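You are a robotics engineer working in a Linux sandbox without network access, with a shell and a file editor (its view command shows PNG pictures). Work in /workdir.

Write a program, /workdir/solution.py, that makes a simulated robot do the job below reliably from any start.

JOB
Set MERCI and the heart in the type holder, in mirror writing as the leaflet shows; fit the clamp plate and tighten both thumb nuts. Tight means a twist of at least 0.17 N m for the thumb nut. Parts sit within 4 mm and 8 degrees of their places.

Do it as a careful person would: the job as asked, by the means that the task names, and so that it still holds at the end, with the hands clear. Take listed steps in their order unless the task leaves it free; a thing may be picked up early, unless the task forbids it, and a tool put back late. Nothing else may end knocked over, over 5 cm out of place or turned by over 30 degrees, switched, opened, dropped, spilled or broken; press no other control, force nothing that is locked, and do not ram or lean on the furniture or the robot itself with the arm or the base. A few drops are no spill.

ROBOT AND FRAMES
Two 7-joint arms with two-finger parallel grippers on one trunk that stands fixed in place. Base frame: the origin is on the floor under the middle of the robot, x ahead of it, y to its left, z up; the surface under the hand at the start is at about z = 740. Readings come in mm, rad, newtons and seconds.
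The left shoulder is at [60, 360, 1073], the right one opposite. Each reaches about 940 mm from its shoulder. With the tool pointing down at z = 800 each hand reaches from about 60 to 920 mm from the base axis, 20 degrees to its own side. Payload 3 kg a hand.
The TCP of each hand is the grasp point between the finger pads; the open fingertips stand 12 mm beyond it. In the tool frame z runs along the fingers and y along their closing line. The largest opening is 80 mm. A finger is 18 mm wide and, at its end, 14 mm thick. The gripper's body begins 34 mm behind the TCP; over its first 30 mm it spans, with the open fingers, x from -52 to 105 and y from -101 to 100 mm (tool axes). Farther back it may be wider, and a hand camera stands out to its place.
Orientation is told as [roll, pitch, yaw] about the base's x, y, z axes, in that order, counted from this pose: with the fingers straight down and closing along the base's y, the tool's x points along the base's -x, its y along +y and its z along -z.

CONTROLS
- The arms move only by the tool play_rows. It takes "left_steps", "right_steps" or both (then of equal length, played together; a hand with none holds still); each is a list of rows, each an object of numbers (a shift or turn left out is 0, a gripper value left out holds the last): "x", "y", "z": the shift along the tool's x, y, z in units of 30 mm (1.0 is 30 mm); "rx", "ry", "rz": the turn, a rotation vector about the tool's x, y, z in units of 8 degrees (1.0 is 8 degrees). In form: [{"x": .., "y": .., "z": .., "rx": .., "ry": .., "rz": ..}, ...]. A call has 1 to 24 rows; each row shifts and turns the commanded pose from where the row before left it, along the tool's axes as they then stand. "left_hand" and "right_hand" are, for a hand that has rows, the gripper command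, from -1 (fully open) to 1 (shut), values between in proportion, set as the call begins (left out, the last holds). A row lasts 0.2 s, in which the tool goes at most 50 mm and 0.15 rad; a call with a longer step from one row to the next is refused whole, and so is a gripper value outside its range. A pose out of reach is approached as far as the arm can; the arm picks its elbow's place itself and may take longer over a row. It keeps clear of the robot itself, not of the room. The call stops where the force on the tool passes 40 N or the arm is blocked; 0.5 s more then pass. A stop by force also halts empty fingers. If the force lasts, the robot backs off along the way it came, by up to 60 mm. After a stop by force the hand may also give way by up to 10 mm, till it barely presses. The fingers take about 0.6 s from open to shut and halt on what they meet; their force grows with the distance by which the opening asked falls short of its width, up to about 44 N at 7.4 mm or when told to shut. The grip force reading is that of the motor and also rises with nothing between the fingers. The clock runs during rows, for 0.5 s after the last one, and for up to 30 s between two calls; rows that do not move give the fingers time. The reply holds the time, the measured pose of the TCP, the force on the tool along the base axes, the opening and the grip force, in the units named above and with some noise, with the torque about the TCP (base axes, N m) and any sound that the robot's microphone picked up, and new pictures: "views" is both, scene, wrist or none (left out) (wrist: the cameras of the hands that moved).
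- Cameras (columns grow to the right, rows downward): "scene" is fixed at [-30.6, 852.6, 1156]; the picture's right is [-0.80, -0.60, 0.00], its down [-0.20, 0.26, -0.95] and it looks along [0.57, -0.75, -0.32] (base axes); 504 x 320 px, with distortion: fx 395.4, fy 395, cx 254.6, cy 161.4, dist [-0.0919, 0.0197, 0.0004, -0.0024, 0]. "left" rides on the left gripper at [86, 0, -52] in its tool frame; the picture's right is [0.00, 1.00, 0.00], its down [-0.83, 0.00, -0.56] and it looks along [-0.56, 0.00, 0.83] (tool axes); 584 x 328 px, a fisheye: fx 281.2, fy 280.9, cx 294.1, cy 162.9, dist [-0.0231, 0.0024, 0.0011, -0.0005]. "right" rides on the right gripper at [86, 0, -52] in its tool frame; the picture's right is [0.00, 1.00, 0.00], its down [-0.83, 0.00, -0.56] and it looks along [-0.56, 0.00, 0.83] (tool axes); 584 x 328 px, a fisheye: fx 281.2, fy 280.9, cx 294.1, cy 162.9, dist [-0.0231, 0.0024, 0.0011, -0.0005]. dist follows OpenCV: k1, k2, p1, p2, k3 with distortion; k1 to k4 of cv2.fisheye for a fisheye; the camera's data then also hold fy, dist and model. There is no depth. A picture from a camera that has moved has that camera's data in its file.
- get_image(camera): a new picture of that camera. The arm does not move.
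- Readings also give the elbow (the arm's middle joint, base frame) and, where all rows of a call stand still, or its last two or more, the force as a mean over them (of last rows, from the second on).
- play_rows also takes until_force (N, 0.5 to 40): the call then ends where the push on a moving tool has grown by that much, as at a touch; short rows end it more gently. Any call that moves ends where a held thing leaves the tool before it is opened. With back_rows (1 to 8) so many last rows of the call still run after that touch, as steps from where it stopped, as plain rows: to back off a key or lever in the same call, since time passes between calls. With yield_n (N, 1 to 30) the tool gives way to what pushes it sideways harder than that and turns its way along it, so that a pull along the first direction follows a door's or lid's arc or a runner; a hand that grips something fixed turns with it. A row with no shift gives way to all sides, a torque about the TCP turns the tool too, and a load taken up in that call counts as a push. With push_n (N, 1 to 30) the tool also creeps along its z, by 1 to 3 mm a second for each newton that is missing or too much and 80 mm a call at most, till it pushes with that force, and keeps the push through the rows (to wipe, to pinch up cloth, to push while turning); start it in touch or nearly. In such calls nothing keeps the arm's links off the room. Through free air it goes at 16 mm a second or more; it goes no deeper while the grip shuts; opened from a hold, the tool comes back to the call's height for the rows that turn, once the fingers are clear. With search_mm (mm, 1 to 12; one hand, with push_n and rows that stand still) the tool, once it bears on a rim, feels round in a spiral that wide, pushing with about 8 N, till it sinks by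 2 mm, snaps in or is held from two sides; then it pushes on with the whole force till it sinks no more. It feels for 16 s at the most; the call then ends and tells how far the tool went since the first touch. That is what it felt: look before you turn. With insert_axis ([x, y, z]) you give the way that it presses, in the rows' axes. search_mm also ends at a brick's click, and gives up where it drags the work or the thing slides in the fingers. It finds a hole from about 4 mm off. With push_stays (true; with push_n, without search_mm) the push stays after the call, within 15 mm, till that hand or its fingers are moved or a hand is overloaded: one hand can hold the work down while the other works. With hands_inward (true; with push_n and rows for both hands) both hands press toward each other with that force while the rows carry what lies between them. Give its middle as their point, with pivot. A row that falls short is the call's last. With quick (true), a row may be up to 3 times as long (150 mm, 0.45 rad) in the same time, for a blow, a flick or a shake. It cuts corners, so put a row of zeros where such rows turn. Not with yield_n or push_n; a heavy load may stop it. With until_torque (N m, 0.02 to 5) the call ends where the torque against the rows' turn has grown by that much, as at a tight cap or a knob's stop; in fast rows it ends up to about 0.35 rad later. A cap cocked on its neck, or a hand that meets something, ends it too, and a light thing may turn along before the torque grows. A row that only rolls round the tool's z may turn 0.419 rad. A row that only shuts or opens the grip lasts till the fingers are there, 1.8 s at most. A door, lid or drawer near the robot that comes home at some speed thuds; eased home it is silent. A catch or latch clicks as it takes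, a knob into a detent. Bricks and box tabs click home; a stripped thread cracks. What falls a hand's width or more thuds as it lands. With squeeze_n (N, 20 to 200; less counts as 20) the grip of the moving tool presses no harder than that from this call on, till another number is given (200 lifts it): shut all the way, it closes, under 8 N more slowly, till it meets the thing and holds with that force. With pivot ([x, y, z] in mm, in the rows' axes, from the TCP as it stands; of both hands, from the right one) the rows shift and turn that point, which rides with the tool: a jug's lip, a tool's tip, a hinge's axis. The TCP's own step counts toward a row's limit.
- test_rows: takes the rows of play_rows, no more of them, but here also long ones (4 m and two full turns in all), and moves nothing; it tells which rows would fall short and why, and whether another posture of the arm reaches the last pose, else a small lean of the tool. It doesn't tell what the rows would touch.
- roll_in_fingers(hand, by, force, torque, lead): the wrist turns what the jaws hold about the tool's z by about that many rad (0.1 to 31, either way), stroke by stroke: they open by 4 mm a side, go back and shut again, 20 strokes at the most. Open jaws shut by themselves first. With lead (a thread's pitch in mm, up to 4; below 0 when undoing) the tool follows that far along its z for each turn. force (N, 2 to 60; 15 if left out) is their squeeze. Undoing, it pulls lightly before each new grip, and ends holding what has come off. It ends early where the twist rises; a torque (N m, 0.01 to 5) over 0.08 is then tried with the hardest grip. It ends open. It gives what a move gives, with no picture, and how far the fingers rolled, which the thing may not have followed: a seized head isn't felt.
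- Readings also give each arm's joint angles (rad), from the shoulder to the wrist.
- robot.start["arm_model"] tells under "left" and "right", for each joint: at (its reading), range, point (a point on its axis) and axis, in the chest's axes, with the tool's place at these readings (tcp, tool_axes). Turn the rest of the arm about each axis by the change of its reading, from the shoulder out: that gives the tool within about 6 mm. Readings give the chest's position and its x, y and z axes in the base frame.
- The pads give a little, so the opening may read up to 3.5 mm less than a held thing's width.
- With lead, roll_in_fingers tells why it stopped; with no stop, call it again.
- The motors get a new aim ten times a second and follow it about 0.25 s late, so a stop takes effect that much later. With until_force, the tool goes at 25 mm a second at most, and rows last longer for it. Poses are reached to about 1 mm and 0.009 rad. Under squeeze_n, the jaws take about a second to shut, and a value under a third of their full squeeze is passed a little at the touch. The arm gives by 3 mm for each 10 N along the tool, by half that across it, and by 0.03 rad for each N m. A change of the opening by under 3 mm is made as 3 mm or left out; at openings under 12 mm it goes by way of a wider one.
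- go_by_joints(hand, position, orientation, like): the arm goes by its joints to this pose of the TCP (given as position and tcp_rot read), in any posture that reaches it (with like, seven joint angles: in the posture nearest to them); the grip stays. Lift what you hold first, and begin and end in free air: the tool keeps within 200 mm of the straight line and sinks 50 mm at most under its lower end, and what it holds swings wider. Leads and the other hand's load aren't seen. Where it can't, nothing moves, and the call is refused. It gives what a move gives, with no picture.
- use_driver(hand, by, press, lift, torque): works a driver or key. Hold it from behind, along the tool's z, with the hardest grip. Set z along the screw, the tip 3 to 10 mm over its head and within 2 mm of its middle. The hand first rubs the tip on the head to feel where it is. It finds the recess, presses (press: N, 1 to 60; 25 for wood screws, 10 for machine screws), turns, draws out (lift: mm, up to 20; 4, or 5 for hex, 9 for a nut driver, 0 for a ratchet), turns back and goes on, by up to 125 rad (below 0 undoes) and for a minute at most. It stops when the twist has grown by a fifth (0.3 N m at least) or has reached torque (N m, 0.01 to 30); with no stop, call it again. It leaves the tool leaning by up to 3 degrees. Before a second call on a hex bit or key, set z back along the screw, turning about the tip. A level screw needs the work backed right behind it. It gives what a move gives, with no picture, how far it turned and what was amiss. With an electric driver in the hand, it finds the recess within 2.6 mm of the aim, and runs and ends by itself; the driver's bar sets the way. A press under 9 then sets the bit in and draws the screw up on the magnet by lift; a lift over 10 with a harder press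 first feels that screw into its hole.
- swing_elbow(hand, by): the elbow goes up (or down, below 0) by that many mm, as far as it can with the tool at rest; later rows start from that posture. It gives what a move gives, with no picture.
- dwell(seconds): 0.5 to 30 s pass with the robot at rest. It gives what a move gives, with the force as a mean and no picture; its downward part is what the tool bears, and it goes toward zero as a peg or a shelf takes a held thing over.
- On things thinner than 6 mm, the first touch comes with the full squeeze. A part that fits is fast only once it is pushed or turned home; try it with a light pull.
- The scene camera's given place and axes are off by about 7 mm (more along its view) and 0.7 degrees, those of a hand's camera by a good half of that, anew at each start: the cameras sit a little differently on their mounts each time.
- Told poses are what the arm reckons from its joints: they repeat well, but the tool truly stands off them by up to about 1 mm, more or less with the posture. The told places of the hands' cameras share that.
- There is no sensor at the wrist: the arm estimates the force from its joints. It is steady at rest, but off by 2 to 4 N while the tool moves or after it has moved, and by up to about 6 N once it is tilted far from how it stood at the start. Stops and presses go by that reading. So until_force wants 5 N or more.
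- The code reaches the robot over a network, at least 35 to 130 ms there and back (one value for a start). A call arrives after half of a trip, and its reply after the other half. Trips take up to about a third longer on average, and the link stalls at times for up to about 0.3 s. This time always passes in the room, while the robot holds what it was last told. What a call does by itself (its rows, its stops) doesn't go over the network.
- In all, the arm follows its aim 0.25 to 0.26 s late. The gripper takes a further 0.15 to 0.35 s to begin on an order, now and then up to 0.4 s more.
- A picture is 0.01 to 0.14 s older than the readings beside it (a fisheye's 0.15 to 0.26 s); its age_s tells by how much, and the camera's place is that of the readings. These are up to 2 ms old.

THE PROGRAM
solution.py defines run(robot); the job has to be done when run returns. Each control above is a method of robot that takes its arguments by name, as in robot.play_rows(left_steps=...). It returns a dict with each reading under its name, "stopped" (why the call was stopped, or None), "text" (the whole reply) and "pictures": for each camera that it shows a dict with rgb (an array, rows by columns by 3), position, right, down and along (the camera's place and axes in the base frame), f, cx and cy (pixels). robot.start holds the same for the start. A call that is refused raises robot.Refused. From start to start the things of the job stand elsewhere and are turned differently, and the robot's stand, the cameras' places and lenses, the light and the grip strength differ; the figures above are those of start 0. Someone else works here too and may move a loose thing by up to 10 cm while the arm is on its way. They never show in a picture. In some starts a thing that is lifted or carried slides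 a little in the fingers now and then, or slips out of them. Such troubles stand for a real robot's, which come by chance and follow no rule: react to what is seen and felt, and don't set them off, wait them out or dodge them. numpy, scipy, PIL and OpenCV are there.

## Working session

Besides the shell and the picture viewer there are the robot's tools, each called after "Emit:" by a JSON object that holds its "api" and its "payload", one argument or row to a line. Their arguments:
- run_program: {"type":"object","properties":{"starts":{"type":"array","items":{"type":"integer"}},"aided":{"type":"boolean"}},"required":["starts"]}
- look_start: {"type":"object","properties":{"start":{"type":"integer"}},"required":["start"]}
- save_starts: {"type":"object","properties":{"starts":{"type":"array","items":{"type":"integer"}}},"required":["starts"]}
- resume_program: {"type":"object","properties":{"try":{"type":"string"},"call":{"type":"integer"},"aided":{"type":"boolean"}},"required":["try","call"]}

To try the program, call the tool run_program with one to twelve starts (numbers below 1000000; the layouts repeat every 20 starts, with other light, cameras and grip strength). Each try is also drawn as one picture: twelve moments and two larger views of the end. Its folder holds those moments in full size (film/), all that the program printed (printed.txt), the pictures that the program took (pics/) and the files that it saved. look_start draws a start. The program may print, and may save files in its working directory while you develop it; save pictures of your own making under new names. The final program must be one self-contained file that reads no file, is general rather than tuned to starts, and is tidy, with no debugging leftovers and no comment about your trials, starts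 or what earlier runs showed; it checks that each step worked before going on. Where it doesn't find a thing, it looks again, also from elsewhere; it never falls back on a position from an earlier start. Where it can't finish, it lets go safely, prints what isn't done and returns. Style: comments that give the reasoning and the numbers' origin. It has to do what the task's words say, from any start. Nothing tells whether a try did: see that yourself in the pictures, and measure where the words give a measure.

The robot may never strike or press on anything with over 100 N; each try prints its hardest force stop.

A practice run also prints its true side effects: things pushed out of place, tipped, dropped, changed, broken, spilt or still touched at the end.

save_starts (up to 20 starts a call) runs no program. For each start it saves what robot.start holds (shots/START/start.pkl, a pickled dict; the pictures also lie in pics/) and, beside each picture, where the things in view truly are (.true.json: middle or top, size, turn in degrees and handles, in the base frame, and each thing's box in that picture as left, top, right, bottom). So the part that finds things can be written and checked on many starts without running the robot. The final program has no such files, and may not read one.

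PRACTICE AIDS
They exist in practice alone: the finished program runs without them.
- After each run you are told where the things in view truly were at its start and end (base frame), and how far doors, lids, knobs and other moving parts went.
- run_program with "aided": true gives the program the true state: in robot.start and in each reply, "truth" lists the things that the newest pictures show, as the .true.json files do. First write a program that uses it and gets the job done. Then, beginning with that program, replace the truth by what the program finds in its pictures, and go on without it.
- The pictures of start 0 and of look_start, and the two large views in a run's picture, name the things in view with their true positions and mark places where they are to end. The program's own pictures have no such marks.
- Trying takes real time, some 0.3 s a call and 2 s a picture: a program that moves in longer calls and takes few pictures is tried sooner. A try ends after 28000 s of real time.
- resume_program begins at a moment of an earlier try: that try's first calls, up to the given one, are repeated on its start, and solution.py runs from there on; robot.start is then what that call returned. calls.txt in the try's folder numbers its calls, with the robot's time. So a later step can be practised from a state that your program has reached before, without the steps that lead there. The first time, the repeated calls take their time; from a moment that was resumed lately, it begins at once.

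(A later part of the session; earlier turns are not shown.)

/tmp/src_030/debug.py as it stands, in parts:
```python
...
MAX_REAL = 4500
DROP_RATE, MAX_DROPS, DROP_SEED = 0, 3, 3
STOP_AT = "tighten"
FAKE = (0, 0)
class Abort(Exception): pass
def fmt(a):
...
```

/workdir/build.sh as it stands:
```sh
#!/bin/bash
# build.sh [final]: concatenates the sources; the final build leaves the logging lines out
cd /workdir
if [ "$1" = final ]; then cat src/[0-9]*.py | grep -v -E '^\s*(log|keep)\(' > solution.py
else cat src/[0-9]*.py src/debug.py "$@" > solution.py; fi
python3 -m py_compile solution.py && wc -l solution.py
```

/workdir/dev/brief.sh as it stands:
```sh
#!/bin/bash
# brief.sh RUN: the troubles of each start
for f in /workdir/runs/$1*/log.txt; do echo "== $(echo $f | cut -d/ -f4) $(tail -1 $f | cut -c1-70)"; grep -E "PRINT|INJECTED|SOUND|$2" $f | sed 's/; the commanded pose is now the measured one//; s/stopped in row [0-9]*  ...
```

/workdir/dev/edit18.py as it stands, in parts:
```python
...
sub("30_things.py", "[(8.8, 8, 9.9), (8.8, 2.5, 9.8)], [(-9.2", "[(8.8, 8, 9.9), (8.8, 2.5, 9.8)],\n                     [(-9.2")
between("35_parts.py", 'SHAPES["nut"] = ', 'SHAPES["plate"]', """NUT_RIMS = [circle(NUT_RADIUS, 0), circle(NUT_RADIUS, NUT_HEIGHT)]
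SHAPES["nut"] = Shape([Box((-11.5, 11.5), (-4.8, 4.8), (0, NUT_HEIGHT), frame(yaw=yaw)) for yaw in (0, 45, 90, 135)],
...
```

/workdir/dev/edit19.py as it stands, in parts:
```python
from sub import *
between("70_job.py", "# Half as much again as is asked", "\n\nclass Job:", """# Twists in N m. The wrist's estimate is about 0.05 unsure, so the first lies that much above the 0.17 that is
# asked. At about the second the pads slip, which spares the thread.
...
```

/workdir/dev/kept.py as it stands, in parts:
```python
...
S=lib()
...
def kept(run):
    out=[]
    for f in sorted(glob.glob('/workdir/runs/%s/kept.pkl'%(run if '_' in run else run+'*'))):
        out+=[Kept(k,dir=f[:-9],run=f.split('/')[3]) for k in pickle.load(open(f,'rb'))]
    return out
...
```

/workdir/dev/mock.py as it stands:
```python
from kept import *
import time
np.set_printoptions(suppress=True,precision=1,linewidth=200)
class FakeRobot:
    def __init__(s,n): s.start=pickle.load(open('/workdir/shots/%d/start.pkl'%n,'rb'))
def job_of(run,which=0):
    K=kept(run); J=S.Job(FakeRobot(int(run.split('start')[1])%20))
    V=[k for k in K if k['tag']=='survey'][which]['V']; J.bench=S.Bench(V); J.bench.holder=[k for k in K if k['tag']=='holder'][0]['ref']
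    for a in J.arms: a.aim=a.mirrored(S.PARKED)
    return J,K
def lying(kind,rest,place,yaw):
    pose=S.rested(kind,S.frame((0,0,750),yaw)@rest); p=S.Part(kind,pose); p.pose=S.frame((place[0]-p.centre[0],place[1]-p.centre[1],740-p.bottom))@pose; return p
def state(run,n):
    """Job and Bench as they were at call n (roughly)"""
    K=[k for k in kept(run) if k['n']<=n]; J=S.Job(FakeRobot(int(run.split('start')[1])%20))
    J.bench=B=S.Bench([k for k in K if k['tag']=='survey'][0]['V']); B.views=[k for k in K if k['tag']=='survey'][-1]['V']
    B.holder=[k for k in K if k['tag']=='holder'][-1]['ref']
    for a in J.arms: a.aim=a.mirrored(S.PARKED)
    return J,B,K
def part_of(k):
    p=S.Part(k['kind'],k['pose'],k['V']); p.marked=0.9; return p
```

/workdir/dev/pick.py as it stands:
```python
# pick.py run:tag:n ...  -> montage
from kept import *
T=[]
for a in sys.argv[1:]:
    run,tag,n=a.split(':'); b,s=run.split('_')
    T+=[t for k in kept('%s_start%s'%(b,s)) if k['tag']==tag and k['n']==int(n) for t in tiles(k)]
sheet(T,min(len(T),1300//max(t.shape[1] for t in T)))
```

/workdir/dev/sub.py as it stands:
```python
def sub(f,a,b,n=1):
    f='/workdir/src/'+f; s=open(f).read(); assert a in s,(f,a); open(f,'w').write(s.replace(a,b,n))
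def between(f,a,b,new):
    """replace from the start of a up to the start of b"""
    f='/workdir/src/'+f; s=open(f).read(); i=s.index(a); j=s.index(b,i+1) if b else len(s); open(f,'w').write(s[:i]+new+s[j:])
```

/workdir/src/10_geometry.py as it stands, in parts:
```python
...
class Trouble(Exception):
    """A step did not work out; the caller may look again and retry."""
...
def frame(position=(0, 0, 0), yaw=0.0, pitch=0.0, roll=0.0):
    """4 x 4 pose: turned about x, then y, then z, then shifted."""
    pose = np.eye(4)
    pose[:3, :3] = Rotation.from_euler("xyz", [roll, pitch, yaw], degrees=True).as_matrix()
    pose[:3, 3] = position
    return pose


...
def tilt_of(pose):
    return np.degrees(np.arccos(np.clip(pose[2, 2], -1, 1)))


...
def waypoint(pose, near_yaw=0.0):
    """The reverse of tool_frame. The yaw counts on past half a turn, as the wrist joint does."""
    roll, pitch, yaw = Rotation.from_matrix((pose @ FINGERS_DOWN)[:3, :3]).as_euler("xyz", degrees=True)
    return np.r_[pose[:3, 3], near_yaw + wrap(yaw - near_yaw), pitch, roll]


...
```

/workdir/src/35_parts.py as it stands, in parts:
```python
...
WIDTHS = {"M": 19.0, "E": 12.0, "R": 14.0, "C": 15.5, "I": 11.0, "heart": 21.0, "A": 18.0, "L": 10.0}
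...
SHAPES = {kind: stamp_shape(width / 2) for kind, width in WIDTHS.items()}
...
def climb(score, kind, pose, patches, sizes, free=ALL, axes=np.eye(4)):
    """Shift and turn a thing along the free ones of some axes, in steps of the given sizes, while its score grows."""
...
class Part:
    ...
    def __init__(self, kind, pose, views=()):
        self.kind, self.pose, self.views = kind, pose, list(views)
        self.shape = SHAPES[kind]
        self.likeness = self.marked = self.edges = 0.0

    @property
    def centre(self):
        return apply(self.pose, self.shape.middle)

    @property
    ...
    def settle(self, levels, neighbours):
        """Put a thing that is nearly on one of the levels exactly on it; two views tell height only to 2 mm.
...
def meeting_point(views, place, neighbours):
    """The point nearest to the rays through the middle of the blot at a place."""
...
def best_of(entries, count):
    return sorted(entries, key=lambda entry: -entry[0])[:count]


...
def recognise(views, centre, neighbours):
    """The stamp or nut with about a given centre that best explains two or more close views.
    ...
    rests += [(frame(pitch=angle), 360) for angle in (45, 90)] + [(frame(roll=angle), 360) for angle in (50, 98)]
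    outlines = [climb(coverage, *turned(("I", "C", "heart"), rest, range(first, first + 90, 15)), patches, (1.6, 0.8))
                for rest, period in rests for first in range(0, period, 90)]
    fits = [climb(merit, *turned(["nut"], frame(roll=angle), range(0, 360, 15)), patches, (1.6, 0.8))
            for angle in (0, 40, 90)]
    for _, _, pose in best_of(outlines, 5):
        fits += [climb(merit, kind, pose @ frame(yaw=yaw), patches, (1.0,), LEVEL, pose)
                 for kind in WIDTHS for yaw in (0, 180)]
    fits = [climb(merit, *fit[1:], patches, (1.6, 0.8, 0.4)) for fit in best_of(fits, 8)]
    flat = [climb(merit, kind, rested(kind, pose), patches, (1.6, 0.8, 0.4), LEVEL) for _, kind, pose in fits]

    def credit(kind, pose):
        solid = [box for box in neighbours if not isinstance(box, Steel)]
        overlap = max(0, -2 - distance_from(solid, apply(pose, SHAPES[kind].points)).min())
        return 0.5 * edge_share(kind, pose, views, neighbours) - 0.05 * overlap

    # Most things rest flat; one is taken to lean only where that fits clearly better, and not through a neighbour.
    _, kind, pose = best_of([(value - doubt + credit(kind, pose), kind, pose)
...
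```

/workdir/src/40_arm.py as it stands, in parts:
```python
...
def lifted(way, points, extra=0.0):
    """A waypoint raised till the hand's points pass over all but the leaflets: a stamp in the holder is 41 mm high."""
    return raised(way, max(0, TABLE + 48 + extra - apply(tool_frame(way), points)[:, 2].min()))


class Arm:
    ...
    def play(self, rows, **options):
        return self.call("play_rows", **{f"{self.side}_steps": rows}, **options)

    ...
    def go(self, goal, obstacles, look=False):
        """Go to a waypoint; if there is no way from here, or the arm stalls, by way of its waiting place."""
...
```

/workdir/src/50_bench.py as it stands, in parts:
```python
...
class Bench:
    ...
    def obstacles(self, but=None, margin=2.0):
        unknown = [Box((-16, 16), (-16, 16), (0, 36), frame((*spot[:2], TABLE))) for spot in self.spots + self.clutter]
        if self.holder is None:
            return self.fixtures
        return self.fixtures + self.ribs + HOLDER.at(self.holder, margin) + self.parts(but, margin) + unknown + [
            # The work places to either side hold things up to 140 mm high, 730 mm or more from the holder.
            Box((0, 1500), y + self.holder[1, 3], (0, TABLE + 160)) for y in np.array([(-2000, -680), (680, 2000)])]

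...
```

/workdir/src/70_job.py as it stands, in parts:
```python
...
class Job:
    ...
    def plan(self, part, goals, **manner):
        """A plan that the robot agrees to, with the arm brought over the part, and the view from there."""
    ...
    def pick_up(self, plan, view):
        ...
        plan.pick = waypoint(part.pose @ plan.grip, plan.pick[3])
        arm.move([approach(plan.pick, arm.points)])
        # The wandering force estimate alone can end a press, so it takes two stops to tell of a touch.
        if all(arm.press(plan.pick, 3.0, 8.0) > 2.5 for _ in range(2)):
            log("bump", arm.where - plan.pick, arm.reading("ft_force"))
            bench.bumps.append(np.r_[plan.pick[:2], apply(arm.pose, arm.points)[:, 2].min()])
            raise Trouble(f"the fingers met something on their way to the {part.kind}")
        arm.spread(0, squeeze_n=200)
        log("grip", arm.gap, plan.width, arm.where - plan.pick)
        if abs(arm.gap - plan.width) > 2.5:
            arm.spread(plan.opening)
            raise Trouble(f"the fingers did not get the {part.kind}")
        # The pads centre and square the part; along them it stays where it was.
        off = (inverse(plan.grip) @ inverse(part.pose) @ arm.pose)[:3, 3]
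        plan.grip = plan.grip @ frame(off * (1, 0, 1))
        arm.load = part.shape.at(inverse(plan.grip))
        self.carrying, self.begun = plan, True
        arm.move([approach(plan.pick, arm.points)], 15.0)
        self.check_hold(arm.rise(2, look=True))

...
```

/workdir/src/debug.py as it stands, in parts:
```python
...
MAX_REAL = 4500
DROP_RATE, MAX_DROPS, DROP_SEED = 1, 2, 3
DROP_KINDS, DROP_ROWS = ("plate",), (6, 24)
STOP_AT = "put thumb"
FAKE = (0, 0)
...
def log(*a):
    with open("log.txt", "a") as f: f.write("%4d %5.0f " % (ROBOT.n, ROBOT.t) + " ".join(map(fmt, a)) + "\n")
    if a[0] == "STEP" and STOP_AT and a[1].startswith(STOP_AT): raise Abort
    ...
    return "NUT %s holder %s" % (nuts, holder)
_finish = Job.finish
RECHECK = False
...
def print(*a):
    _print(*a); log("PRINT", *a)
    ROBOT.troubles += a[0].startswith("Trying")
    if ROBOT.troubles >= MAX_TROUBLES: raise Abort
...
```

```bash
cd /workdir && dev/brief.sh 043 "[0-9] (plan|hold|grip) plate" 22 | cut -c1-150
```

```text
== 043_start72  477   850 real time 777.64 in calls 651.65 MB 387
 137   293 PRINT Trying to set the stamp M: not all stamps and nuts were found.
 249   470 PRINT Trying to set the stamp C: the left arm was the held thing left the tool.
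 295   541 PRINT Trying to set the stamp C: the right arm was the held thing left the tool.
 429   786 plan plate {'fine': True} left [433.9 -133.3 767.0 -85.4 -0.0 -0.0] [379.8 71.2 772.5 -87.7 0.0 -0.0] [0.0 0.0 13.0]
 438   801 hold plate 0.94 [0.2 -0.1 -0.2 0.0 -0.6 0.2] 39.50
 440   804 hold plate 0.94 [-0.0 -0.0 -0.0 0.0 0.0 0.0] 39.50
 441   804 INJECTED DROP plate [379.1 73.0 797.9] holder frame [2.5 0.7 57.9]
 443   809 PRINT Trying to fit the clamp plate: the left arm was injected drop.
== 043_start73  767  1258 real time 1107.96 in calls 896.85 MB 407
 150   270 PRINT Trying to set the stamp C: the left arm was the held thing left the tool.
 207   361 PRINT Trying to set the stamp C: the left arm was the held thing left the tool.
 253   433 PRINT Trying to set the stamp C: not all stamps and nuts were found.
 308   524 PRINT Trying to set the stamp C: the fingers did not get the E.
 359   606 PRINT Trying to set the stamp C: the fingers did not get the E.
 412   692 PRINT Trying to set the stamp C: the fingers did not get the E.
 534   897 plan plate {'fine': True} right [505.2 -292.0 767.0 79.6 0.0 0.0] [415.3 -3.1 772.5 94.1 0.0 0.0] [0.0 0.0 13.0]
 544   914 hold plate 0.84 [-0.4 0.0 0.3 -0.0 -0.1 0.1] 39.60
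 546   914 INJECTED DROP plate [469.8 -219.2 804.1] holder frame [219.4 39.0 64.1]
 548   918 PRINT Trying to fit the clamp plate: the right arm was injected drop.
 587   974 plan plate {'cramped': True} left [500.3 -219.8 768.5 -92.5 9.6 16.2] [655.0 373.5 754.5 -90.0 10.0 0.0] [-30.5 15.0 14.5]
 598   998 hold plate 1.00 [0.3 -0.0 -0.2 0.0 -0.5 0.1] 9.60
 600   998 INJECTED DROP plate [516.7 215.2 806.4] holder frame [-210.6 115.8 66.4]
 602  1004 PRINT Trying to fit the clamp plate: the left arm was injected drop.
 647  1069 plan plate {'cramped': True} right [504.0 181.6 759.0 91.4 -0.0 0.0] [616.0 -434.0 753.0 90.0 0.0 0.0] [0.0 15.0 13.0]
 655  1086 hold plate 1.00 [-0.2 -0.1 0.5 -0.0 -0.2 -0.1] 9.60
 658  1093 hold plate 1.00 [-0.0 0.0 0.0 -0.0 -0.0 0.0] 9.60
 662  1100 PRINT Trying to fit the clamp plate: the plate had to be moved.
 700  1156 plan plate {'fine': True} right [630.4 -434.4 753.0 89.9 0.0 0.0] [416.2 -3.3 772.5 94.2 0.0 0.0] [0.0 0.0 13.0]
 708  1169 hold plate 0.90 [-1.0 -0.0 0.2 0.0 -0.1 -0.0] 39.60
 710  1173 PRINT Trying to fit the clamp plate: the right arm was the held thing left the tool.
 748  1226 plan plate {'fine': True} left [450.1 -147.0 766.4 -87.7 5.7 -0.9] [416.3 -3.6 772.5 -85.4 -0.0 -0.0] [0.0 0.0 13.0]
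== 043_start75  386   681 real time 658.35 in calls 530.80 MB 398
 212   397 plan plate {'fine': True} right [467.4 -275.6 767.0 98.5 -0.0 0.0] [429.2 -19.3 772.5 90.4 0.0 -0.0] [0.0 0.0 13.0]
 220   409 hold plate 0.89 [-0.1 -0.0 0.4 -0.0 -0.3 0.0] 39.20
 222   409 INJECTED DROP plate [379.2 -20.5 810.1] holder frame [0.8 -50.0 70.1]
 224   415 PRINT Trying to fit the clamp plate: the right arm was injected drop.
 263   474 plan plate {'cramped': True} left [363.5 -21.5 753.0 -89.6 0.0 0.0] [571.0 310.0 753.0 -90.0 0.0 0.0] [0.0 15.0 13.0]
 274   501 hold plate 0.93 [-0.9 -0.1 1.0 0.0 0.4 0.2] 9.40
 276   501 INJECTED DROP plate [467.6 144.6 801.5] holder frame [-162.6 39.7 61.5]
 278   506 PRINT Trying to fit the clamp plate: the left arm was injected drop.
 316   564 plan plate {'cramped': True} right [465.3 144.8 760.0 91.7 9.8 11.8] [289.0 -83.5 754.5 90.0 10.0 0.0] [-0.5 15.0 14.5]
 324   580 hold plate 0.97 [0.1 0.0 -0.9 -0.0 -0.1 -0.1] 9.40
 326   584 hold plate 1.00 [-0.0 -0.0 -0.0 -0.0 0.0 -0.0] 9.40
 330   590 PRINT Trying to fit the clamp plate: the plate had to be moved.
 369   654 plan plate {'fine': True} right [303.8 -83.6 754.5 89.7 10.0 0.0] [429.5 -18.0 774.0 90.3 10.0 0.0] [0.5 -0.0 14.5]
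 377   667 hold plate 0.88 [-0.2 0.0 0.5 -0.0 -0.1 0.1] 39.20
 379   669 hold plate 0.86 [-0.0 0.0 0.0 -0.0 0.0 -0.0] 39.20
== 043_start76  435   706 real time 681.92 in calls 549.41 MB 380
 224   391 plan plate {'fine': True} right [540.7 -245.5 767.0 67.6 -0.0 0.0] [505.0 -64.0 772.5 -12.9 0.0 0.0] [0.0 0.0 13.0]
 234   409 hold plate 0.84 [0.5 0.0 1.2 -0.0 -0.4 0.1] 39.60
 236   409 INJECTED DROP plate [499.2 -124.2 810.9] holder frame [7.8 -60.0 70.9]
 238   414 PRINT Trying to fit the clamp plate: the right arm was injected drop.
 278   470 plan plate {'cramped': True} right [527.7 -137.9 758.4 -2.2 0.3 -11.2] [712.0 -338.0 753.0 0.0 0.0 0.0] [-30.0 15.0 13.0]
 286   484 INJECTED DROP plate [529.0 -127.5 812.0] holder frame [38.4 -55.6 72.0]
 288   487 PRINT Trying to fit the clamp plate: the right arm was injected drop.
 326   544 plan plate {'cramped': True} right [467.0 -123.5 759.2 -13.0 0.4 -11.2] [652.0 -338.0 753.0 0.0 0.0 0.0] [30.0 15.0 13.0]
 334   558 hold plate 0.91 [-0.7 0.0 0.9 0.0 -0.6 0.0] 9.60
 336   562 hold plate 1.00 [-0.2 -0.0 0.2 0.0 -0.0 -0.0] 9.60
 340   568 PRINT Trying to fit the clamp plate: the plate had to be moved.
 377   622 plan plate {'fine': True} right [681.8 -323.5 752.4 -0.2 0.2 1.4] [504.8 -63.8 773.0 -12.8 -0.0 0.0] [0.0 0.0 13.5]
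 380   626 PRINT Trying to fit the clamp plate: the plate is not where it was.
 418   680 plan plate {'fine': True} right [696.5 -235.4 753.0 -3.5 0.0 0.0] [504.7 -64.0 772.5 -13.0 -0.0 0.0] [0.0 0.0 13.0]
 426   692 hold plate 0.84 [-0.5 0.0 1.4 0.0 -0.1 0.1] 39.60
 428   695 hold plate 0.80 [0.1 -0.0 -0.1 0.0 0.0 0.0] 39.60
== 043_start77  340   593 real time 566.80 in calls 477.74 MB 391
 141   283 PRINT Trying to set the stamp R: the left arm was the held thing left the tool.
 293   527 plan plate {'fine': True} right [423.6 -172.1 767.0 125.4 -0.0 0.0] [398.8 64.8 772.5 97.1 0.0 0.0] [0.0 0.0 13.0]
 301   540 hold plate 0.97 [-0.8 -0.0 0.9 0.0 0.1 -0.1] 39.50
 303   543 hold plate 0.92 [-0.0 0.0 -0.0 -0.0 0.0 0.0] 39.50
 304   543 INJECTED DROP plate [398.0 64.7 805.3] holder frame [2.0 0.4 65.3]
 306   548 PRINT Trying to fit the clamp plate: the right arm was injected drop.
== 043_start78  364   602 real time 599.13 in calls 481.35 MB 381
 116   209 PRINT Trying to set the stamp E: the fingers met something on their way to the E.
 245   415 plan plate {'fine': True} left [451.3 -201.3 767.0 -70.3 0.0 -0.0] [494.3 2.4 772.5 -86.3 -0.0 0.0] [0.0 0.0 13.0]
 253   430 hold plate 0.74 [-0.2 -0.0 0.7 -0.0 -0.5 0.1] 39.40
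 255   430 INJECTED DROP plate [445.0 -1.0 811.1] holder frame [0.1 -49.4 71.1]
 257   436 PRINT Trying to fit the clamp plate: the left arm was injected drop.
 296   493 plan plate {'cramped': True} right [427.9 27.4 753.0 94.3 -0.0 0.0] [607.0 -314.0 753.0 90.0 0.0 0.0] [30.0 15.0 13.0]
 304   509 hold plate 0.89 [-0.6 -0.1 0.9 0.0 -0.1 0.1] 9.50
 306   509 INJECTED DROP plate [584.4 -270.9 805.5] holder frame [278.1 72.7 65.5]
 308   515 PRINT Trying to fit the clamp plate: the right arm was injected drop.
 347   572 plan plate {'fine': True} right [600.6 -300.9 753.0 89.8 -0.0 0.0] [494.5 2.0 772.5 93.9 0.0 0.0] [0.0 0.0 13.0]
 355   587 hold plate 0.99 [-0.3 -0.0 0.9 0.0 -0.7 0.1] 39.40
 357   591 hold plate 0.99 [-0.0 -0.0 0.0 0.0 0.0 0.0] 39.40
== 043_start79  361   611 real time 606.60 in calls 485.16 MB 383
 196   345 plan plate {'fine': True} right [574.1 -211.1 767.0 90.1 -0.0 0.0] [532.5 60.6 772.5 89.5 -0.0 -0.0] [0.0 0.0 13.0]
 206   363 hold plate 0.85 [-0.2 0.0 0.5 0.0 0.1 0.0] 39.30
 208   366 hold plate 0.85 [0.0 -0.0 -0.0 0.0 0.0 0.0] 39.30
 209   366 INJECTED DROP plate [573.1 61.4 810.4] holder frame [3.2 -36.6 70.4]
 211   370 PRINT Trying to fit the clamp plate: the right arm was injected drop.
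 252   431 plan plate {'cramped': True} right [593.9 90.9 753.4 88.9 -0.2 3.9] [700.0 -359.0 754.0 90.0 0.0 0.0] [-30.0 15.0 14.0]
 255   440 PRINT Trying to fit the clamp plate: the plate is not where it was.
 293   500 plan plate {'cramped': True} right [592.2 60.3 753.0 88.7 -0.0 0.0] [703.0 -389.0 753.0 90.0 0.0 0.0] [0.0 15.0 13.0]
 301   518 hold plate 0.94 [-0.5 -0.1 0.2 0.0 -0.1 -0.1] 9.60
 303   518 INJECTED DROP plate [580.5 -139.7 804.2] holder frame [-199.3 -50.1 64.2]
 305   524 PRINT Trying to fit the clamp plate: the right arm was injected drop.
 344   582 plan plate {'fine': True} right [565.7 -136.9 765.4 89.1 -2.2 1.5] [533.0 61.3 774.0 89.6 -10.0 -0.0] [0.5 0.0 14.5]
 352   596 hold plate 0.75 [0.0 -0.2 -0.4 0.0 0.7 -0.2] 39.30
 354   599 hold plate 0.89 [-0.0 -0.0 0.1 0.0 0.1 0.1] 39.30
```

```bash
cd /workdir && sed -n '/^ 207 /,/^ 48[0-9] /p' runs/043_start73/log.txt | grep -E "examine|plan|PRINT|grip|last look|neighbour" | cut -c1-190; echo; sed -n '1,/^ 137 /p' runs/043_start72/log.txt | grep -E "examine|PRINT" | cut -c1-150
```

```text
 207   361 PRINT Trying to set the stamp C: the left arm was stopped in row 8 (left hand): the held thing left the tool; the commanded pose is now the measured one.
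 253   433 examine [604.0 316.0 750.0] E False 0.79 0.19 0.45 [602.3 317.3 751.1] -74.21 98.05
 253   433 PRINT Trying to set the stamp C: not all stamps and nuts were found.
 301   509 examine [601.0 316.0 750.0] E True 0.79 0.22 0.59 [601.9 316.9 751.1] -72.88 98.05
 301   509 plan E {'cramped': False} left [615.7 321.1 756.6 17.1 50.0 -0.0] [324.5 32.4 770.2 -120.0 -38.0 0.0] [-0.0 -7.5 27.2]
 304   517 last look E True 0.77 0.00 0.43 [-1.6 -0.0 0.1 -0.0 6.5 0.9]
 307   523 grip 15.00 12.00 [-0.2 -0.1 0.2 0.3 0.4 0.2]
 308   524 PRINT Trying to set the stamp C: the fingers did not get the E.
 352   591 examine [604.0 316.0 750.0] E True 0.82 0.20 0.59 [602.4 316.6 751.1] -79.77 98.05
 352   591 plan E {'cramped': False} left [616.6 319.2 756.6 10.2 50.0 -0.0] [327.5 125.4 770.2 -120.0 -38.0 0.0] [-0.0 -7.5 27.2]
 355   599 last look E True 0.77 0.00 0.59 [0.4 -0.0 0.2 0.0 -1.6 -0.2]
 358   605 grip 15.00 12.00 [0.0 0.3 -0.5 0.0 0.0 0.0]
 359   606 PRINT Trying to set the stamp C: the fingers did not get the E.
 405   678 examine [604.0 316.0 750.0] E True 0.82 0.18 0.57 [602.0 316.6 751.1] -78.30 98.05
 405   678 plan E {'cramped': False} left [616.2 319.5 756.6 11.7 50.0 -0.0] [324.5 29.4 770.2 -120.0 -38.0 0.0] [-0.0 -7.5 27.2]
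 408   685 last look E True 0.79 0.00 0.39 [0.8 0.0 -0.2 0.0 0.0 0.0]
 411   691 grip 15.00 12.00 [-0.3 -0.1 0.4 0.1 -0.1 0.0]
 412   692 PRINT Trying to set the stamp C: the fingers did not get the E.
 456   760 examine [601.0 316.0 750.0] C True 0.80 0.37 0.85 [602.1 315.1 751.1] -77.15 98.05
 456   760 plan C {'cramped': False} left [616.2 318.3 756.6 12.8 50.0 0.0] [324.5 32.4 770.2 -120.0 -38.0 0.0] [-0.0 -7.5 27.2]
 459   768 last look C True 0.88 0.00 0.94 [-0.5 -0.0 0.2 0.0 2.4 0.3]
 462   774 grip 15.00 15.50 [-0.9 -0.3 0.4 -0.1 0.1 -0.2]
 474   793 examine [322.0 28.0 755.6] C True 0.81 0.91 0.93 [323.5 31.4 753.8] 150.08 0.00
 474   793 plan C {'fine': True} right [326.1 29.9 768.8 -29.9 -0.0 0.0] [415.3 12.1 780.7 94.1 0.0 0.0] [-3.0 0.0 28.8]
 481   810 last look C True 0.86 0.93 0.96 [-0.3 -0.6 -0.0 0.0 0.0 0.0]

  42    65 examine [454.0 37.0 750.0] R True 0.83 0.84 0.89 [452.7 41.0 753.8] -6.88 0.00
  49    84 examine [439.0 259.0 750.0] L True 0.74 0.78 0.86 [435.9 258.8 759.8] -90.04 0.00
  56   101 examine [250.0 -74.0 750.0] I False 0.61 0.00 0.19 [198.8 -77.4 751.1] -2.00 98.05
  66   126 examine [301.0 271.0 750.0] I True 0.80 0.81 0.87 [298.5 268.3 753.8] 141.71 0.00
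  70   135 examine [376.0 310.0 750.0] A True 0.86 0.80 0.84 [374.5 310.2 759.8] -88.99 0.00
  74   142 examine [556.0 235.0 750.0] C True 0.78 0.73 0.87 [555.2 238.0 753.8] -113.76 0.00
  81   159 examine [271.0 -218.0 750.0] nut True 0.85 0.92 0.92 [271.1 -213.1 745.5] 18.31 0.00
  85   170 examine [523.0 -242.0 750.0] nut True 0.91 0.97 0.93 [521.3 -242.2 745.5] 30.00 0.00
  92   188 examine [391.0 430.0 750.0] heart True 0.85 0.92 0.96 [390.6 432.1 753.8] -31.64 0.00
  96   196 examine [385.0 475.0 750.0] E True 0.85 0.93 0.87 [384.5 478.7 753.8] -156.71 0.00
 100   203 examine [385.0 631.0 750.0] M False 0.76 0.00 0.34 [384.4 625.4 753.0] 44.24 114.74
 107   215 examine [433.0 -482.0 750.0] heart False 0.66 0.63 0.08 [431.7 -480.9 734.7] -26.13 0.00
 114   231 examine [472.0 676.0 750.0] heart False 0.62 0.02 0.25 [486.7 683.0 771.3] 82.36 69.77
 120   247 examine [517.0 676.0 750.0] heart False 0.56 0.41 0.26 [520.8 682.1 751.1] 0.48 98.05
 124   260 examine [469.0 712.0 750.0] heart False 0.63 0.40 0.20 [479.9 692.0 781.9] -22.87 57.63
 130   276 examine [523.0 712.0 750.0] heart False 0.64 0.00 0.17 [510.1 691.0 790.8] -50.67 98.05
 137   293 examine [379.0 -593.0 750.0] heart False 0.68 0.17 0.09 [380.5 -595.1 751.1] -149.81 98.05
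```

```bash
cd /workdir/dev && grep -E "examine \[2[45]" ../runs/043_start72/log.txt ../runs/038_start72/log.txt | cut -c1-170; python3 pick.py 043_72:examine:56 043_73:examine:253 043_73:examine:352
```

```text
../runs/043_start72/log.txt:  56   101 examine [250.0 -74.0 750.0] I False 0.61 0.00 0.19 [198.8 -77.4 751.1] -2.00 98.05
../runs/043_start72/log.txt: 176   348 examine [247.0 -143.0 750.0] M True 0.80 0.85 0.86 [246.1 -139.4 753.8] 134.39 0.00
../runs/038_start72/log.txt:  56    99 examine [250.0 -74.0 750.0] M True 0.74 0.94 0.80 [247.0 -71.4 753.8] 124.23 0.00
```

View /workdir/pics/m1.png

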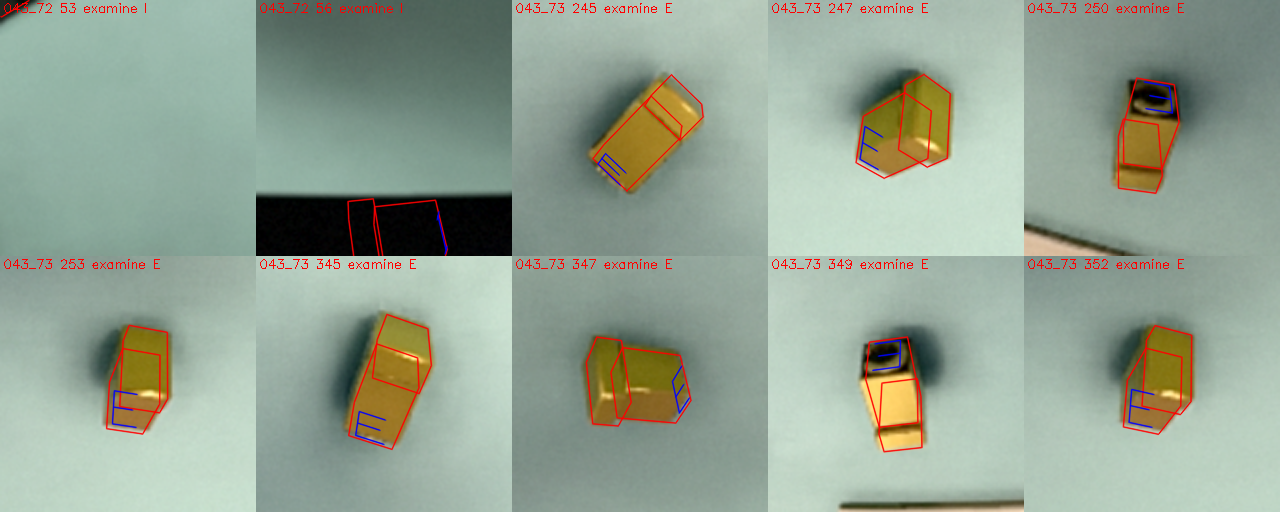

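```bash
cd /workdir/dev && ls -t *.py | head -30 | tr '\n' ' '; grep -l "recognise" *.py | tr '\n' ' '; nproc; ls ../runs | cut -d_ -f1 | sort -u | tr '\n' ' '; du -sh ../runs; df -h /workdir | tail -1
```

```text
t76.py t77.py t67b.py t67.py t72.py edit19.py edit18.py lint.py edit17.py t65.py edit16.py edit15.py t64.py t63.py t62.py edit14.py edit13.py t61.py edit12.py t60.py edit11.py t59.py t58.py edit10.py t57.py t56.py t55.py t54.py edit9.py t53.py edit11.py edit12.py edit7.py edit8.py t12.py t42.py t50.py t57.py t60.py 2
024 025 026 027 028 029 030 031 032 033 034 035 036 037 038 039 040 041 042 043 4.1G	../runs
/dev/vda        252G  5.6G   76G   7% /
```

```bash
cd /workdir/dev && cat t60.py; python3 - <<'EOF'
from kept import *
import collections
C=collections.Counter()
for r in ('025','026','027','028','029','030','031','032','038','042','043'):
    for k in kept(r):
        if k['tag']=='examine': C[r,len(k['views'])]+=1
print(C)
k=[k for k in kept('043_start73') if k['tag']=='examine' and k['n']==253][0]
print([ {a:b for a,b in t.items() if a!='box'} for t in k['views'][0]['truth'] if ' c ' in t['name']])
EOF
```

```text
from t50 import *
for a in sys.argv[1:]:
    run,n=a.split(':'); r,s=run.split('_')
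    for k in kept(f'{r}_start{s}' if 0 else r):
        if k['run']!=f'{r}_start{s}' or k['n']!=int(n) or k['tag']!='examine': continue
        V=k['V']; nb=boxes(k); spot=k['ref'][:3,3]
        print(a,[(t['name'][7:9],t['centre'],t['tilt']) for t in V[0].truth if 'stamp' in t['name'] and np.hypot(*(np.array(t['centre'])-spot)[:2])<45])
        for VV in (V[:2],V):
          c=S.meeting_point(VV,spot,nb)
          for off in [np.zeros(3),*S.circle(12,0)[1::4]]:
            t0=time.time(); p=S.recognise(VV,c+off,nb); f=p.settle([740,746],nb)
            print('  ',len(VV),np.round(c+off),p.kind,f,np.round(p.centre),round(S.tilt_of(p.pose)),'e%.2f l%.2f m%.2f t%.1f'%(p.edges,p.likeness,p.marked,time.time()-t0))
Counter({('027', 2): 171, ('028', 2): 138, ('026', 2): 135, ('025', 2): 119, ('027', 4): 115, ('026', 4): 105, ('030', 2): 102, ('042', 2): 90, ('031', 2): 88, ('029', 2): 86, ('043', 2): 84, ('032', 2): 82, ('028', 4): 77, ('038', 2): 73, ('025', 4): 35, ('029', 4): 19, ('030', 4): 13, ('042', 4): 12, ('043', 4): 10, ('031', 4): 7, ('032', 4): 6, ('038', 4): 6})
[{'name': 'letter c stamp', 'centre': [603.0, 318.0, 751.0], 'size': [16.0, 24.0, 29.0], 'yaw': -73.0, 'tilt': 99, 'foot_top_z': [737.0, 765.0]}]
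```

```bash
cd /workdir/dev && sed -n 1,14p t50.py | cut -c1-220; cat data.py | head -20 | cut -c1-200
```

```text
# re-recognise kept examine cases against the truth: t50.py out.pkl part nparts [runs]
from mock import *
def boxes(k):
    out=[]
    for l,h,p in k['boxes']:
        size=np.array(h)-np.array(l)
        out.append((S.Steel if abs(size[2]-6.6)<0.01 or size[0]>170 else S.Box)(*np.c_[l,h],p))
    return out
def truth_near(k,c):
    T=[t for v in k['V'] for t in (v.truth or []) if ('stamp' in t['name'] or 'nut' in t['name'])]
    T=[t for t in T if np.hypot(*(np.array(t['centre'])-c)[:2])<16]
    return min(T,key=lambda t:np.linalg.norm(t['centre']-c)) if T else None
def case(k,V,holder):
    spot=k['ref'][:3,3]; nb=boxes(k); t0=time.time()
import pickle,glob,sys,numpy as np,cv2
np.set_printoptions(suppress=True,linewidth=200,precision=2)
RUNS={int(f.split('start')[1].split('/')[0]):f for f in ['/workdir/runs/006_start0/data.pkl']+sorted(glob.glob('/workdir/runs/014_*/data.pkl'))}
def load(s): return pickle.load(open(RUNS[s],'rb'))
def sheet(T,cols,f='/workdir/pics/m1.png'):
    h=max(i.shape[0] for i in T); w=max(i.shape[1] for i in T); rows=(len(T)+cols-1)//cols
    M=np.zeros((rows*h,cols*w,3),np.uint8)
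    for k,i in enumerate(T): M[k//cols*h:k//cols*h+i.shape[0],k%cols*w:k%cols*w+i.shape[1]]=i if i.ndim==3 else i[...,None]
    cv2.imwrite(f,M)
def bgr(l): return np.ascontiguousarray(l['reply']['pictures'][l['side']]['rgb'][:,:,::-1])
def label(im,t): cv2.putText(im,t,(3,12),0,0.42,(0,0,255)); return im
def lib(files=('10_geometry','20_camera','25_fit','30_things','35_parts','40_arm','50_bench','60_grips','70_job')):
    import types,os
    m=types.ModuleType('sol')
    for f in files:
        p='/workdir/src/%s.py'%f
        if os.path.exists(p): exec(compile(open(p).read(),p,'exec'),m.__dict__)
    return m
def tool_of(S,r,side):
    roll,pitch,yaw=np.degrees(r[side+'_tcp_rot']); return S.tool_frame(np.r_[r[side+'_position'],yaw,pitch,roll])
```

```bash
cd /workdir/dev && cat > bench_rec.py <<'EOF'
# bench_rec.py make | run PART NPARTS OUT : recognition of stored hard cases against the truth
from mock import *
cv2.setNumThreads(1)
def boxes(k):
    out=[]
    for l,h,p in k['boxes']:
        size=np.array(h)-np.array(l)
        out.append((S.Steel if abs(size[2]-6.6)<0.01 or size[0]>170 else S.Box)(*np.c_[l,h],p))
    return out
def kind_of(t): n=t['name']; return 'nut' if 'nut' in n else 'heart' if 'heart' in n else n[7].upper()
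def cases():
    seen=set()
    for r in ('025','026','027','028','029','030','031','032','038','042','043'):
        for k in kept(r):
            if k['tag']!='examine': continue
            c=k['ref'][:3,3]
            T=[t for v in k['views'] for t in (v.get('truth') or []) if ('stamp' in t['name'] or 'nut' in t['name']) and np.hypot(*(np.array(t['centre'])-c)[:2])<16]
            if not T: continue
            t=min(T,key=lambda t:np.linalg.norm(t['centre']-c))
            if t['tilt']<5 or t['centre'][2]>775: continue
            key=(k['run'],tuple(t['centre']),k['n']//100)
            if key in seen: continue
            seen.add(key); yield k,t
if __name__=='__main__':
    part,n,out=int(sys.argv[1]),int(sys.argv[2]),sys.argv[3]; R=[]
    for i,(k,t) in enumerate(cases()):
        if i%n!=part: continue
        V=k['V']; nb=boxes(k); t0=time.time()
        c=S.meeting_point(V,k['ref'][:3,3],nb); p=S.recognise(V,c,nb); f=p.settle([740,746],nb)
        R.append(dict(run=k['run'],n=k['n'],views=len(V),true=kind_of(t),tc=t['centre'],tt=t['tilt'],kind=p.kind,found=f,c=p.centre,tilt=S.tilt_of(p.pose),named=p.named,e=p.edges,l=p.likeness,m=p.marked,t=time.time()-t0))
    pickle.dump(R,open(out,'wb'))
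EOF
python3 -c "
from bench_rec import *
print(len(list(cases())))"; (OMP_NUM_THREADS=1 python3 bench_rec.py 0 2 /tmp/old0.pkl & OMP_NUM_THREADS=1 python3 bench_rec.py 1 2 /tmp/old1.pkl; wait); ls -la /tmp/old?.pkl
```

```text
162
-rw-r--r-- 1 agent agent 19054 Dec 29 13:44 /tmp/old0.pkl
-rw-r--r-- 1 agent agent 18956 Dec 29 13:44 /tmp/old1.pkl
```

```bash
cd /workdir/dev && cat > bench_sum.py <<'EOF'
import pickle,sys,numpy as np
W={"M": 19.0, "E": 12.0, "R": 14.0, "C": 15.5, "I": 11.0, "heart": 21.0, "A": 18.0, "L": 10.0,"nut":100}
def load(a): return {(r['run'],r['n']):r for i in (0,1) for r in pickle.load(open('/tmp/%s%d.pkl'%(a,i),'rb'))}
def ok(r): return r['found'] and abs(W[r['kind']]-W[r['true']])<2.1 and np.linalg.norm(r['c']-r['tc'])<4 and (r['kind']==r['true'] or not r['named'])
def line(r): return '%s %d v%d true %s %s t%d -> %s %s %s t%.0f e%.2f l%.2f m%.2f'%(r['run'],r['n'],r['views'],r['true'],r['tc'],r['tt'],r['kind'],r['found'],np.round(r['c']),r['tilt'],r['e'],r['l'],r['m'])
A=[load(a) for a in sys.argv[1:]]
for a,R in zip(sys.argv[1:],A): print(a,sum(map(ok,R.values())),len(R),'time %.1f'%np.mean([r['t'] for r in R.values()]))
for key,r in A[-1].items():
    o=[ok(R[key]) for R in A]
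    if not all(o): print(o,line(r))
EOF
python3 - <<'EOF'
from sub import *
sub('35_parts.py','''    fits = [climb(merit, *fit[1:], patches, (1.6, 0.8, 0.4)) for fit in best_of(fits, 8)]
''','''    # Where the face is hardly seen, the edges have to tell the width: so the best fit of every kind stays in, too.
    fits = best_of(fits, len(fits))
    kinds = [kind for _, kind, _ in fits]
    fits = [climb(merit, kind, pose, patches, (1.6, 0.8, 0.4))
            for rank, (_, kind, pose) in enumerate(fits) if rank < 7 or kind not in kinds[:rank]]
''')
EOF
(OMP_NUM_THREADS=1 python3 bench_rec.py 0 2 /tmp/new0.pkl & OMP_NUM_THREADS=1 python3 bench_rec.py 1 2 /tmp/new1.pkl; wait); python3 bench_sum.py old new
```

```text
old 148 162 time 2.7
new 150 162 time 3.3
[np.False_, np.False_] 025_start9 430 v2 true E [489.0, 114.0, 762.0] t93 -> E False [538. 125. 738.] t90 e0.39 l0.55 m0.00
[np.False_, np.False_] 028_start24 315 v4 true R [354.0, 53.0, 751.0] t94 -> heart False [348.  53. 751.] t90 e0.27 l0.62 m0.64
[np.False_, np.False_] 028_start24 672 v4 true R [354.0, 53.0, 751.0] t94 -> heart False [348.  54. 751.] t90 e0.25 l0.65 m0.66
[np.False_, np.False_] 028_start24 963 v4 true R [354.0, 53.0, 751.0] t94 -> heart False [349.  53. 751.] t90 e0.22 l0.65 m0.65
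[False, True] 028_start33 324 v4 true C [432.0, 10.0, 768.0] t90 -> R True [431.   9. 768.] t90 e0.82 l0.80 m0.04
[np.False_, np.False_] 031_start54 319 v2 true nut [460.0, -339.0, 749.0] t18 -> L False [ 461. -340.  742.] t0 e0.33 l0.00 m0.42
[np.False_, np.False_] 025_start18 351 v4 true R [493.0, 19.0, 759.0] t90 -> L False [493.  20. 759.] t92 e0.46 l0.63 m0.55
[np.False_, np.False_] 025_start9 333 v4 true E [489.0, 114.0, 762.0] t93 -> C False [489. 113. 761.] t85 e0.38 l0.67 m0.00
[np.False_, np.False_] 026_start25 342 v4 true E [541.0, -409.0, 746.0] t90 -> E False [ 542. -410.  745.] t83 e0.78 l0.79 m0.72
[np.False_, np.False_] 028_start24 512 v4 true R [354.0, 53.0, 751.0] t94 -> heart False [349.  53. 751.] t90 e0.28 l0.64 m0.63
[np.False_, np.False_] 028_start24 803 v4 true R [354.0, 53.0, 751.0] t94 -> heart False [348.  54. 751.] t90 e0.32 l0.63 m0.48
[np.False_, np.False_] 028_start24 1094 v4 true R [354.0, 53.0, 751.0] t94 -> heart False [348.  53. 751.] t90 e0.25 l0.63 m0.64
[np.False_, np.False_] 031_start54 242 v2 true nut [460.0, -339.0, 749.0] t18 -> nut False [ 458. -338.  746.] t0 e0.21 l0.11 m0.72
[False, True] 043_start73 405 v4 true C [603.0, 317.0, 751.0] t99 -> C True [602. 316. 751.] t98 e0.85 l0.82 m0.41
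```

```bash
cd /workdir/dev && python3 - <<'EOF'
from sub import *
sub('70_job.py','''        log("grip", arm.gap, plan.width, arm.where - plan.pick)
''','''        log("grip", arm.gap, plan.width, arm.where - plan.pick)
        if part.hidden and plan.width == WIDTHS[part.kind]:
            # The fingers tell its width better than its outline did; the pads give by half a millimetre.
            part.kind = min(WIDTHS, key=lambda kind: abs(WIDTHS[kind] - 0.5 - arm.gap))
            plan.width = WIDTHS[part.kind]
''')
sub('35_parts.py','''        self.shape = SHAPES[kind]
        self.likeness = self.marked = self.edges = 0.0
''','''        self.likeness = self.marked = self.edges = 0.0

    @property
    def shape(self):
        return SHAPES[self.kind]
''')
EOF
grep -E "PRINT|examine \[4[56].* -3[34]|nut" ../runs/031_start54/log.txt | head -20 | cut -c1-170; python3 pick.py 031_54:examine:242 031_54:examine:319
```

```text
  42    63 examine [472.0 -98.0 750.0] nut True 0.87 0.89 0.97 [472.5 -99.4 745.5] -19.25 0.00
  67   114 examine [460.0 -338.0 750.0] nut True 0.81 0.98 0.91 [460.2 -339.2 749.5] -1.98 21.65
 153   273 PRINT Trying to set the stamp C: the C has slid in the fingers.
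 192   329 PRINT Trying to set the stamp C: not all stamps and nuts were found.
 230   383 examine [472.5 -99.4 745.5] nut False 0.00 0.94 0.00 [472.2 -99.8 745.5] 20.62 0.00
 242   407 examine [460.2 -339.2 749.5] nut False 0.11 0.72 0.21 [458.4 -337.7 745.5] 16.51 0.00
 253   430 PRINT Trying to set the stamp C: not all stamps and nuts were found.
 289   482 neighbour nut True 0.95 0.91 1.00 [0.0 0.0 0.0]
 295   490 neighbour nut True 0.92 0.99 0.91 [-0.0 0.7 0.0]
 319   536 examine [460.2 -339.2 749.5] L False 0.00 0.42 0.33 [461.0 -340.4 741.9] 17.57 0.00
 330   560 PRINT Trying to set the stamp C: not all stamps and nuts were found.
 366   613 neighbour nut True 0.95 0.90 1.00 [0.6 -0.4 0.0]
 372   621 neighbour nut True 0.92 0.99 0.92 [-0.2 0.8 0.0]
 389   650 PRINT Trying to set the stamp C: the left arm was stopped in row 4 (left hand): the held thing left the tool; the commanded pose is now the measured one.
 425   698 neighbour nut True 0.94 0.89 1.00 [0.0 0.0 0.0]
 431   706 neighbour nut True 0.93 0.98 0.90 [-0.0 0.7 0.0]
 540   896 STEP put thumb nut 1 on its stud
 540   896 plan nut {'fine': True} right [455.8 -338.4 758.4 10.2 0.7 -10.0] [544.5 -164.2 786.5 66.9 20.0 -0.0] [-1.0 0.0 15.5]
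 543   901 last look nut True 0.90 0.95 0.91 [-1.7 -0.1 0.6 0.0 0.0 0.0]
 548   909 hold nut 0.45 [-0.5 0.0 0.0 0.0 -0.0 0.0] 23.90
```

View /workdir/pics/m1.png

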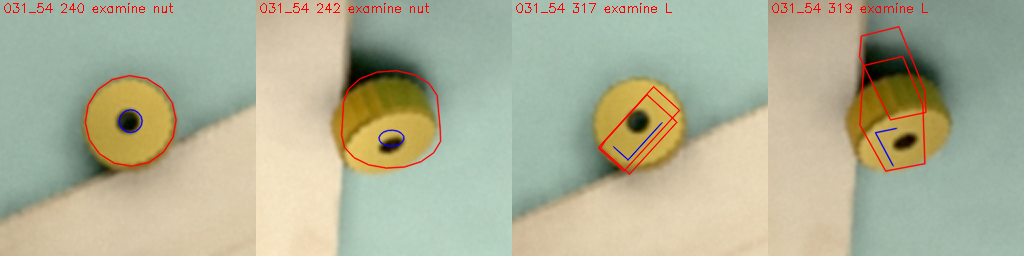

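```bash
cd /workdir/dev && python3 - <<'EOF'
from sub import *
sub('debug.py','DROP_RATE, MAX_DROPS, DROP_SEED = 1, 2, 3\nDROP_KINDS, DROP_ROWS = ("plate",), (6, 24)\nSTOP_AT = "put thumb"','DROP_RATE, MAX_DROPS, DROP_SEED = 0, 3, 3\nDROP_KINDS, DROP_ROWS = (), (1, 26)\nOVER = {"plate": (1, 2, (10, 35, 8)), "nut": (0.5, 1, (15, 15, 0))}\nSTOP_AT = "tighten"')
sub('debug.py','_finish = Job.finish','''_insert, overs = Job.insert, Counter()
def _ins(self, seat, entries):
    """practice only: drop a part over the holder"""
    plan = self.carrying; arm = plan.arm; kind = plan.part.kind if plan.part.kind in ("plate", "nut") else "stamp"
    rate, most, off = OVER.get(kind, (0, 0, 0))
    if overs[kind] < most and ROBOT.rng.random() < rate:
        overs[kind] += 1
        x, y, yaw = ROBOT.rng.uniform(-1, 1, 3) * off
        way = lifted(waypoint(self.bench.holder @ frame((x, y, 0), yaw) @ seat @ plan.grip, plan.place[3]), arm.points, 8)
        arm.go(way, self.obstacles())
        arm.play([{}], **{arm.side + "_hand": 1 - (plan.width + 5) / 40})
        log("INJECTED DROP", plan.part.kind, "over", np.array([x, y, yaw]))
        arm.play([{}], **{arm.side + "_hand": 1})
        raise Trouble("injected drop")
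    _insert(self, seat, entries)
Job.insert = _ins
_finish = Job.finish''')
EOF
cd .. && ./build.sh
```

```text
2307 solution.py
```

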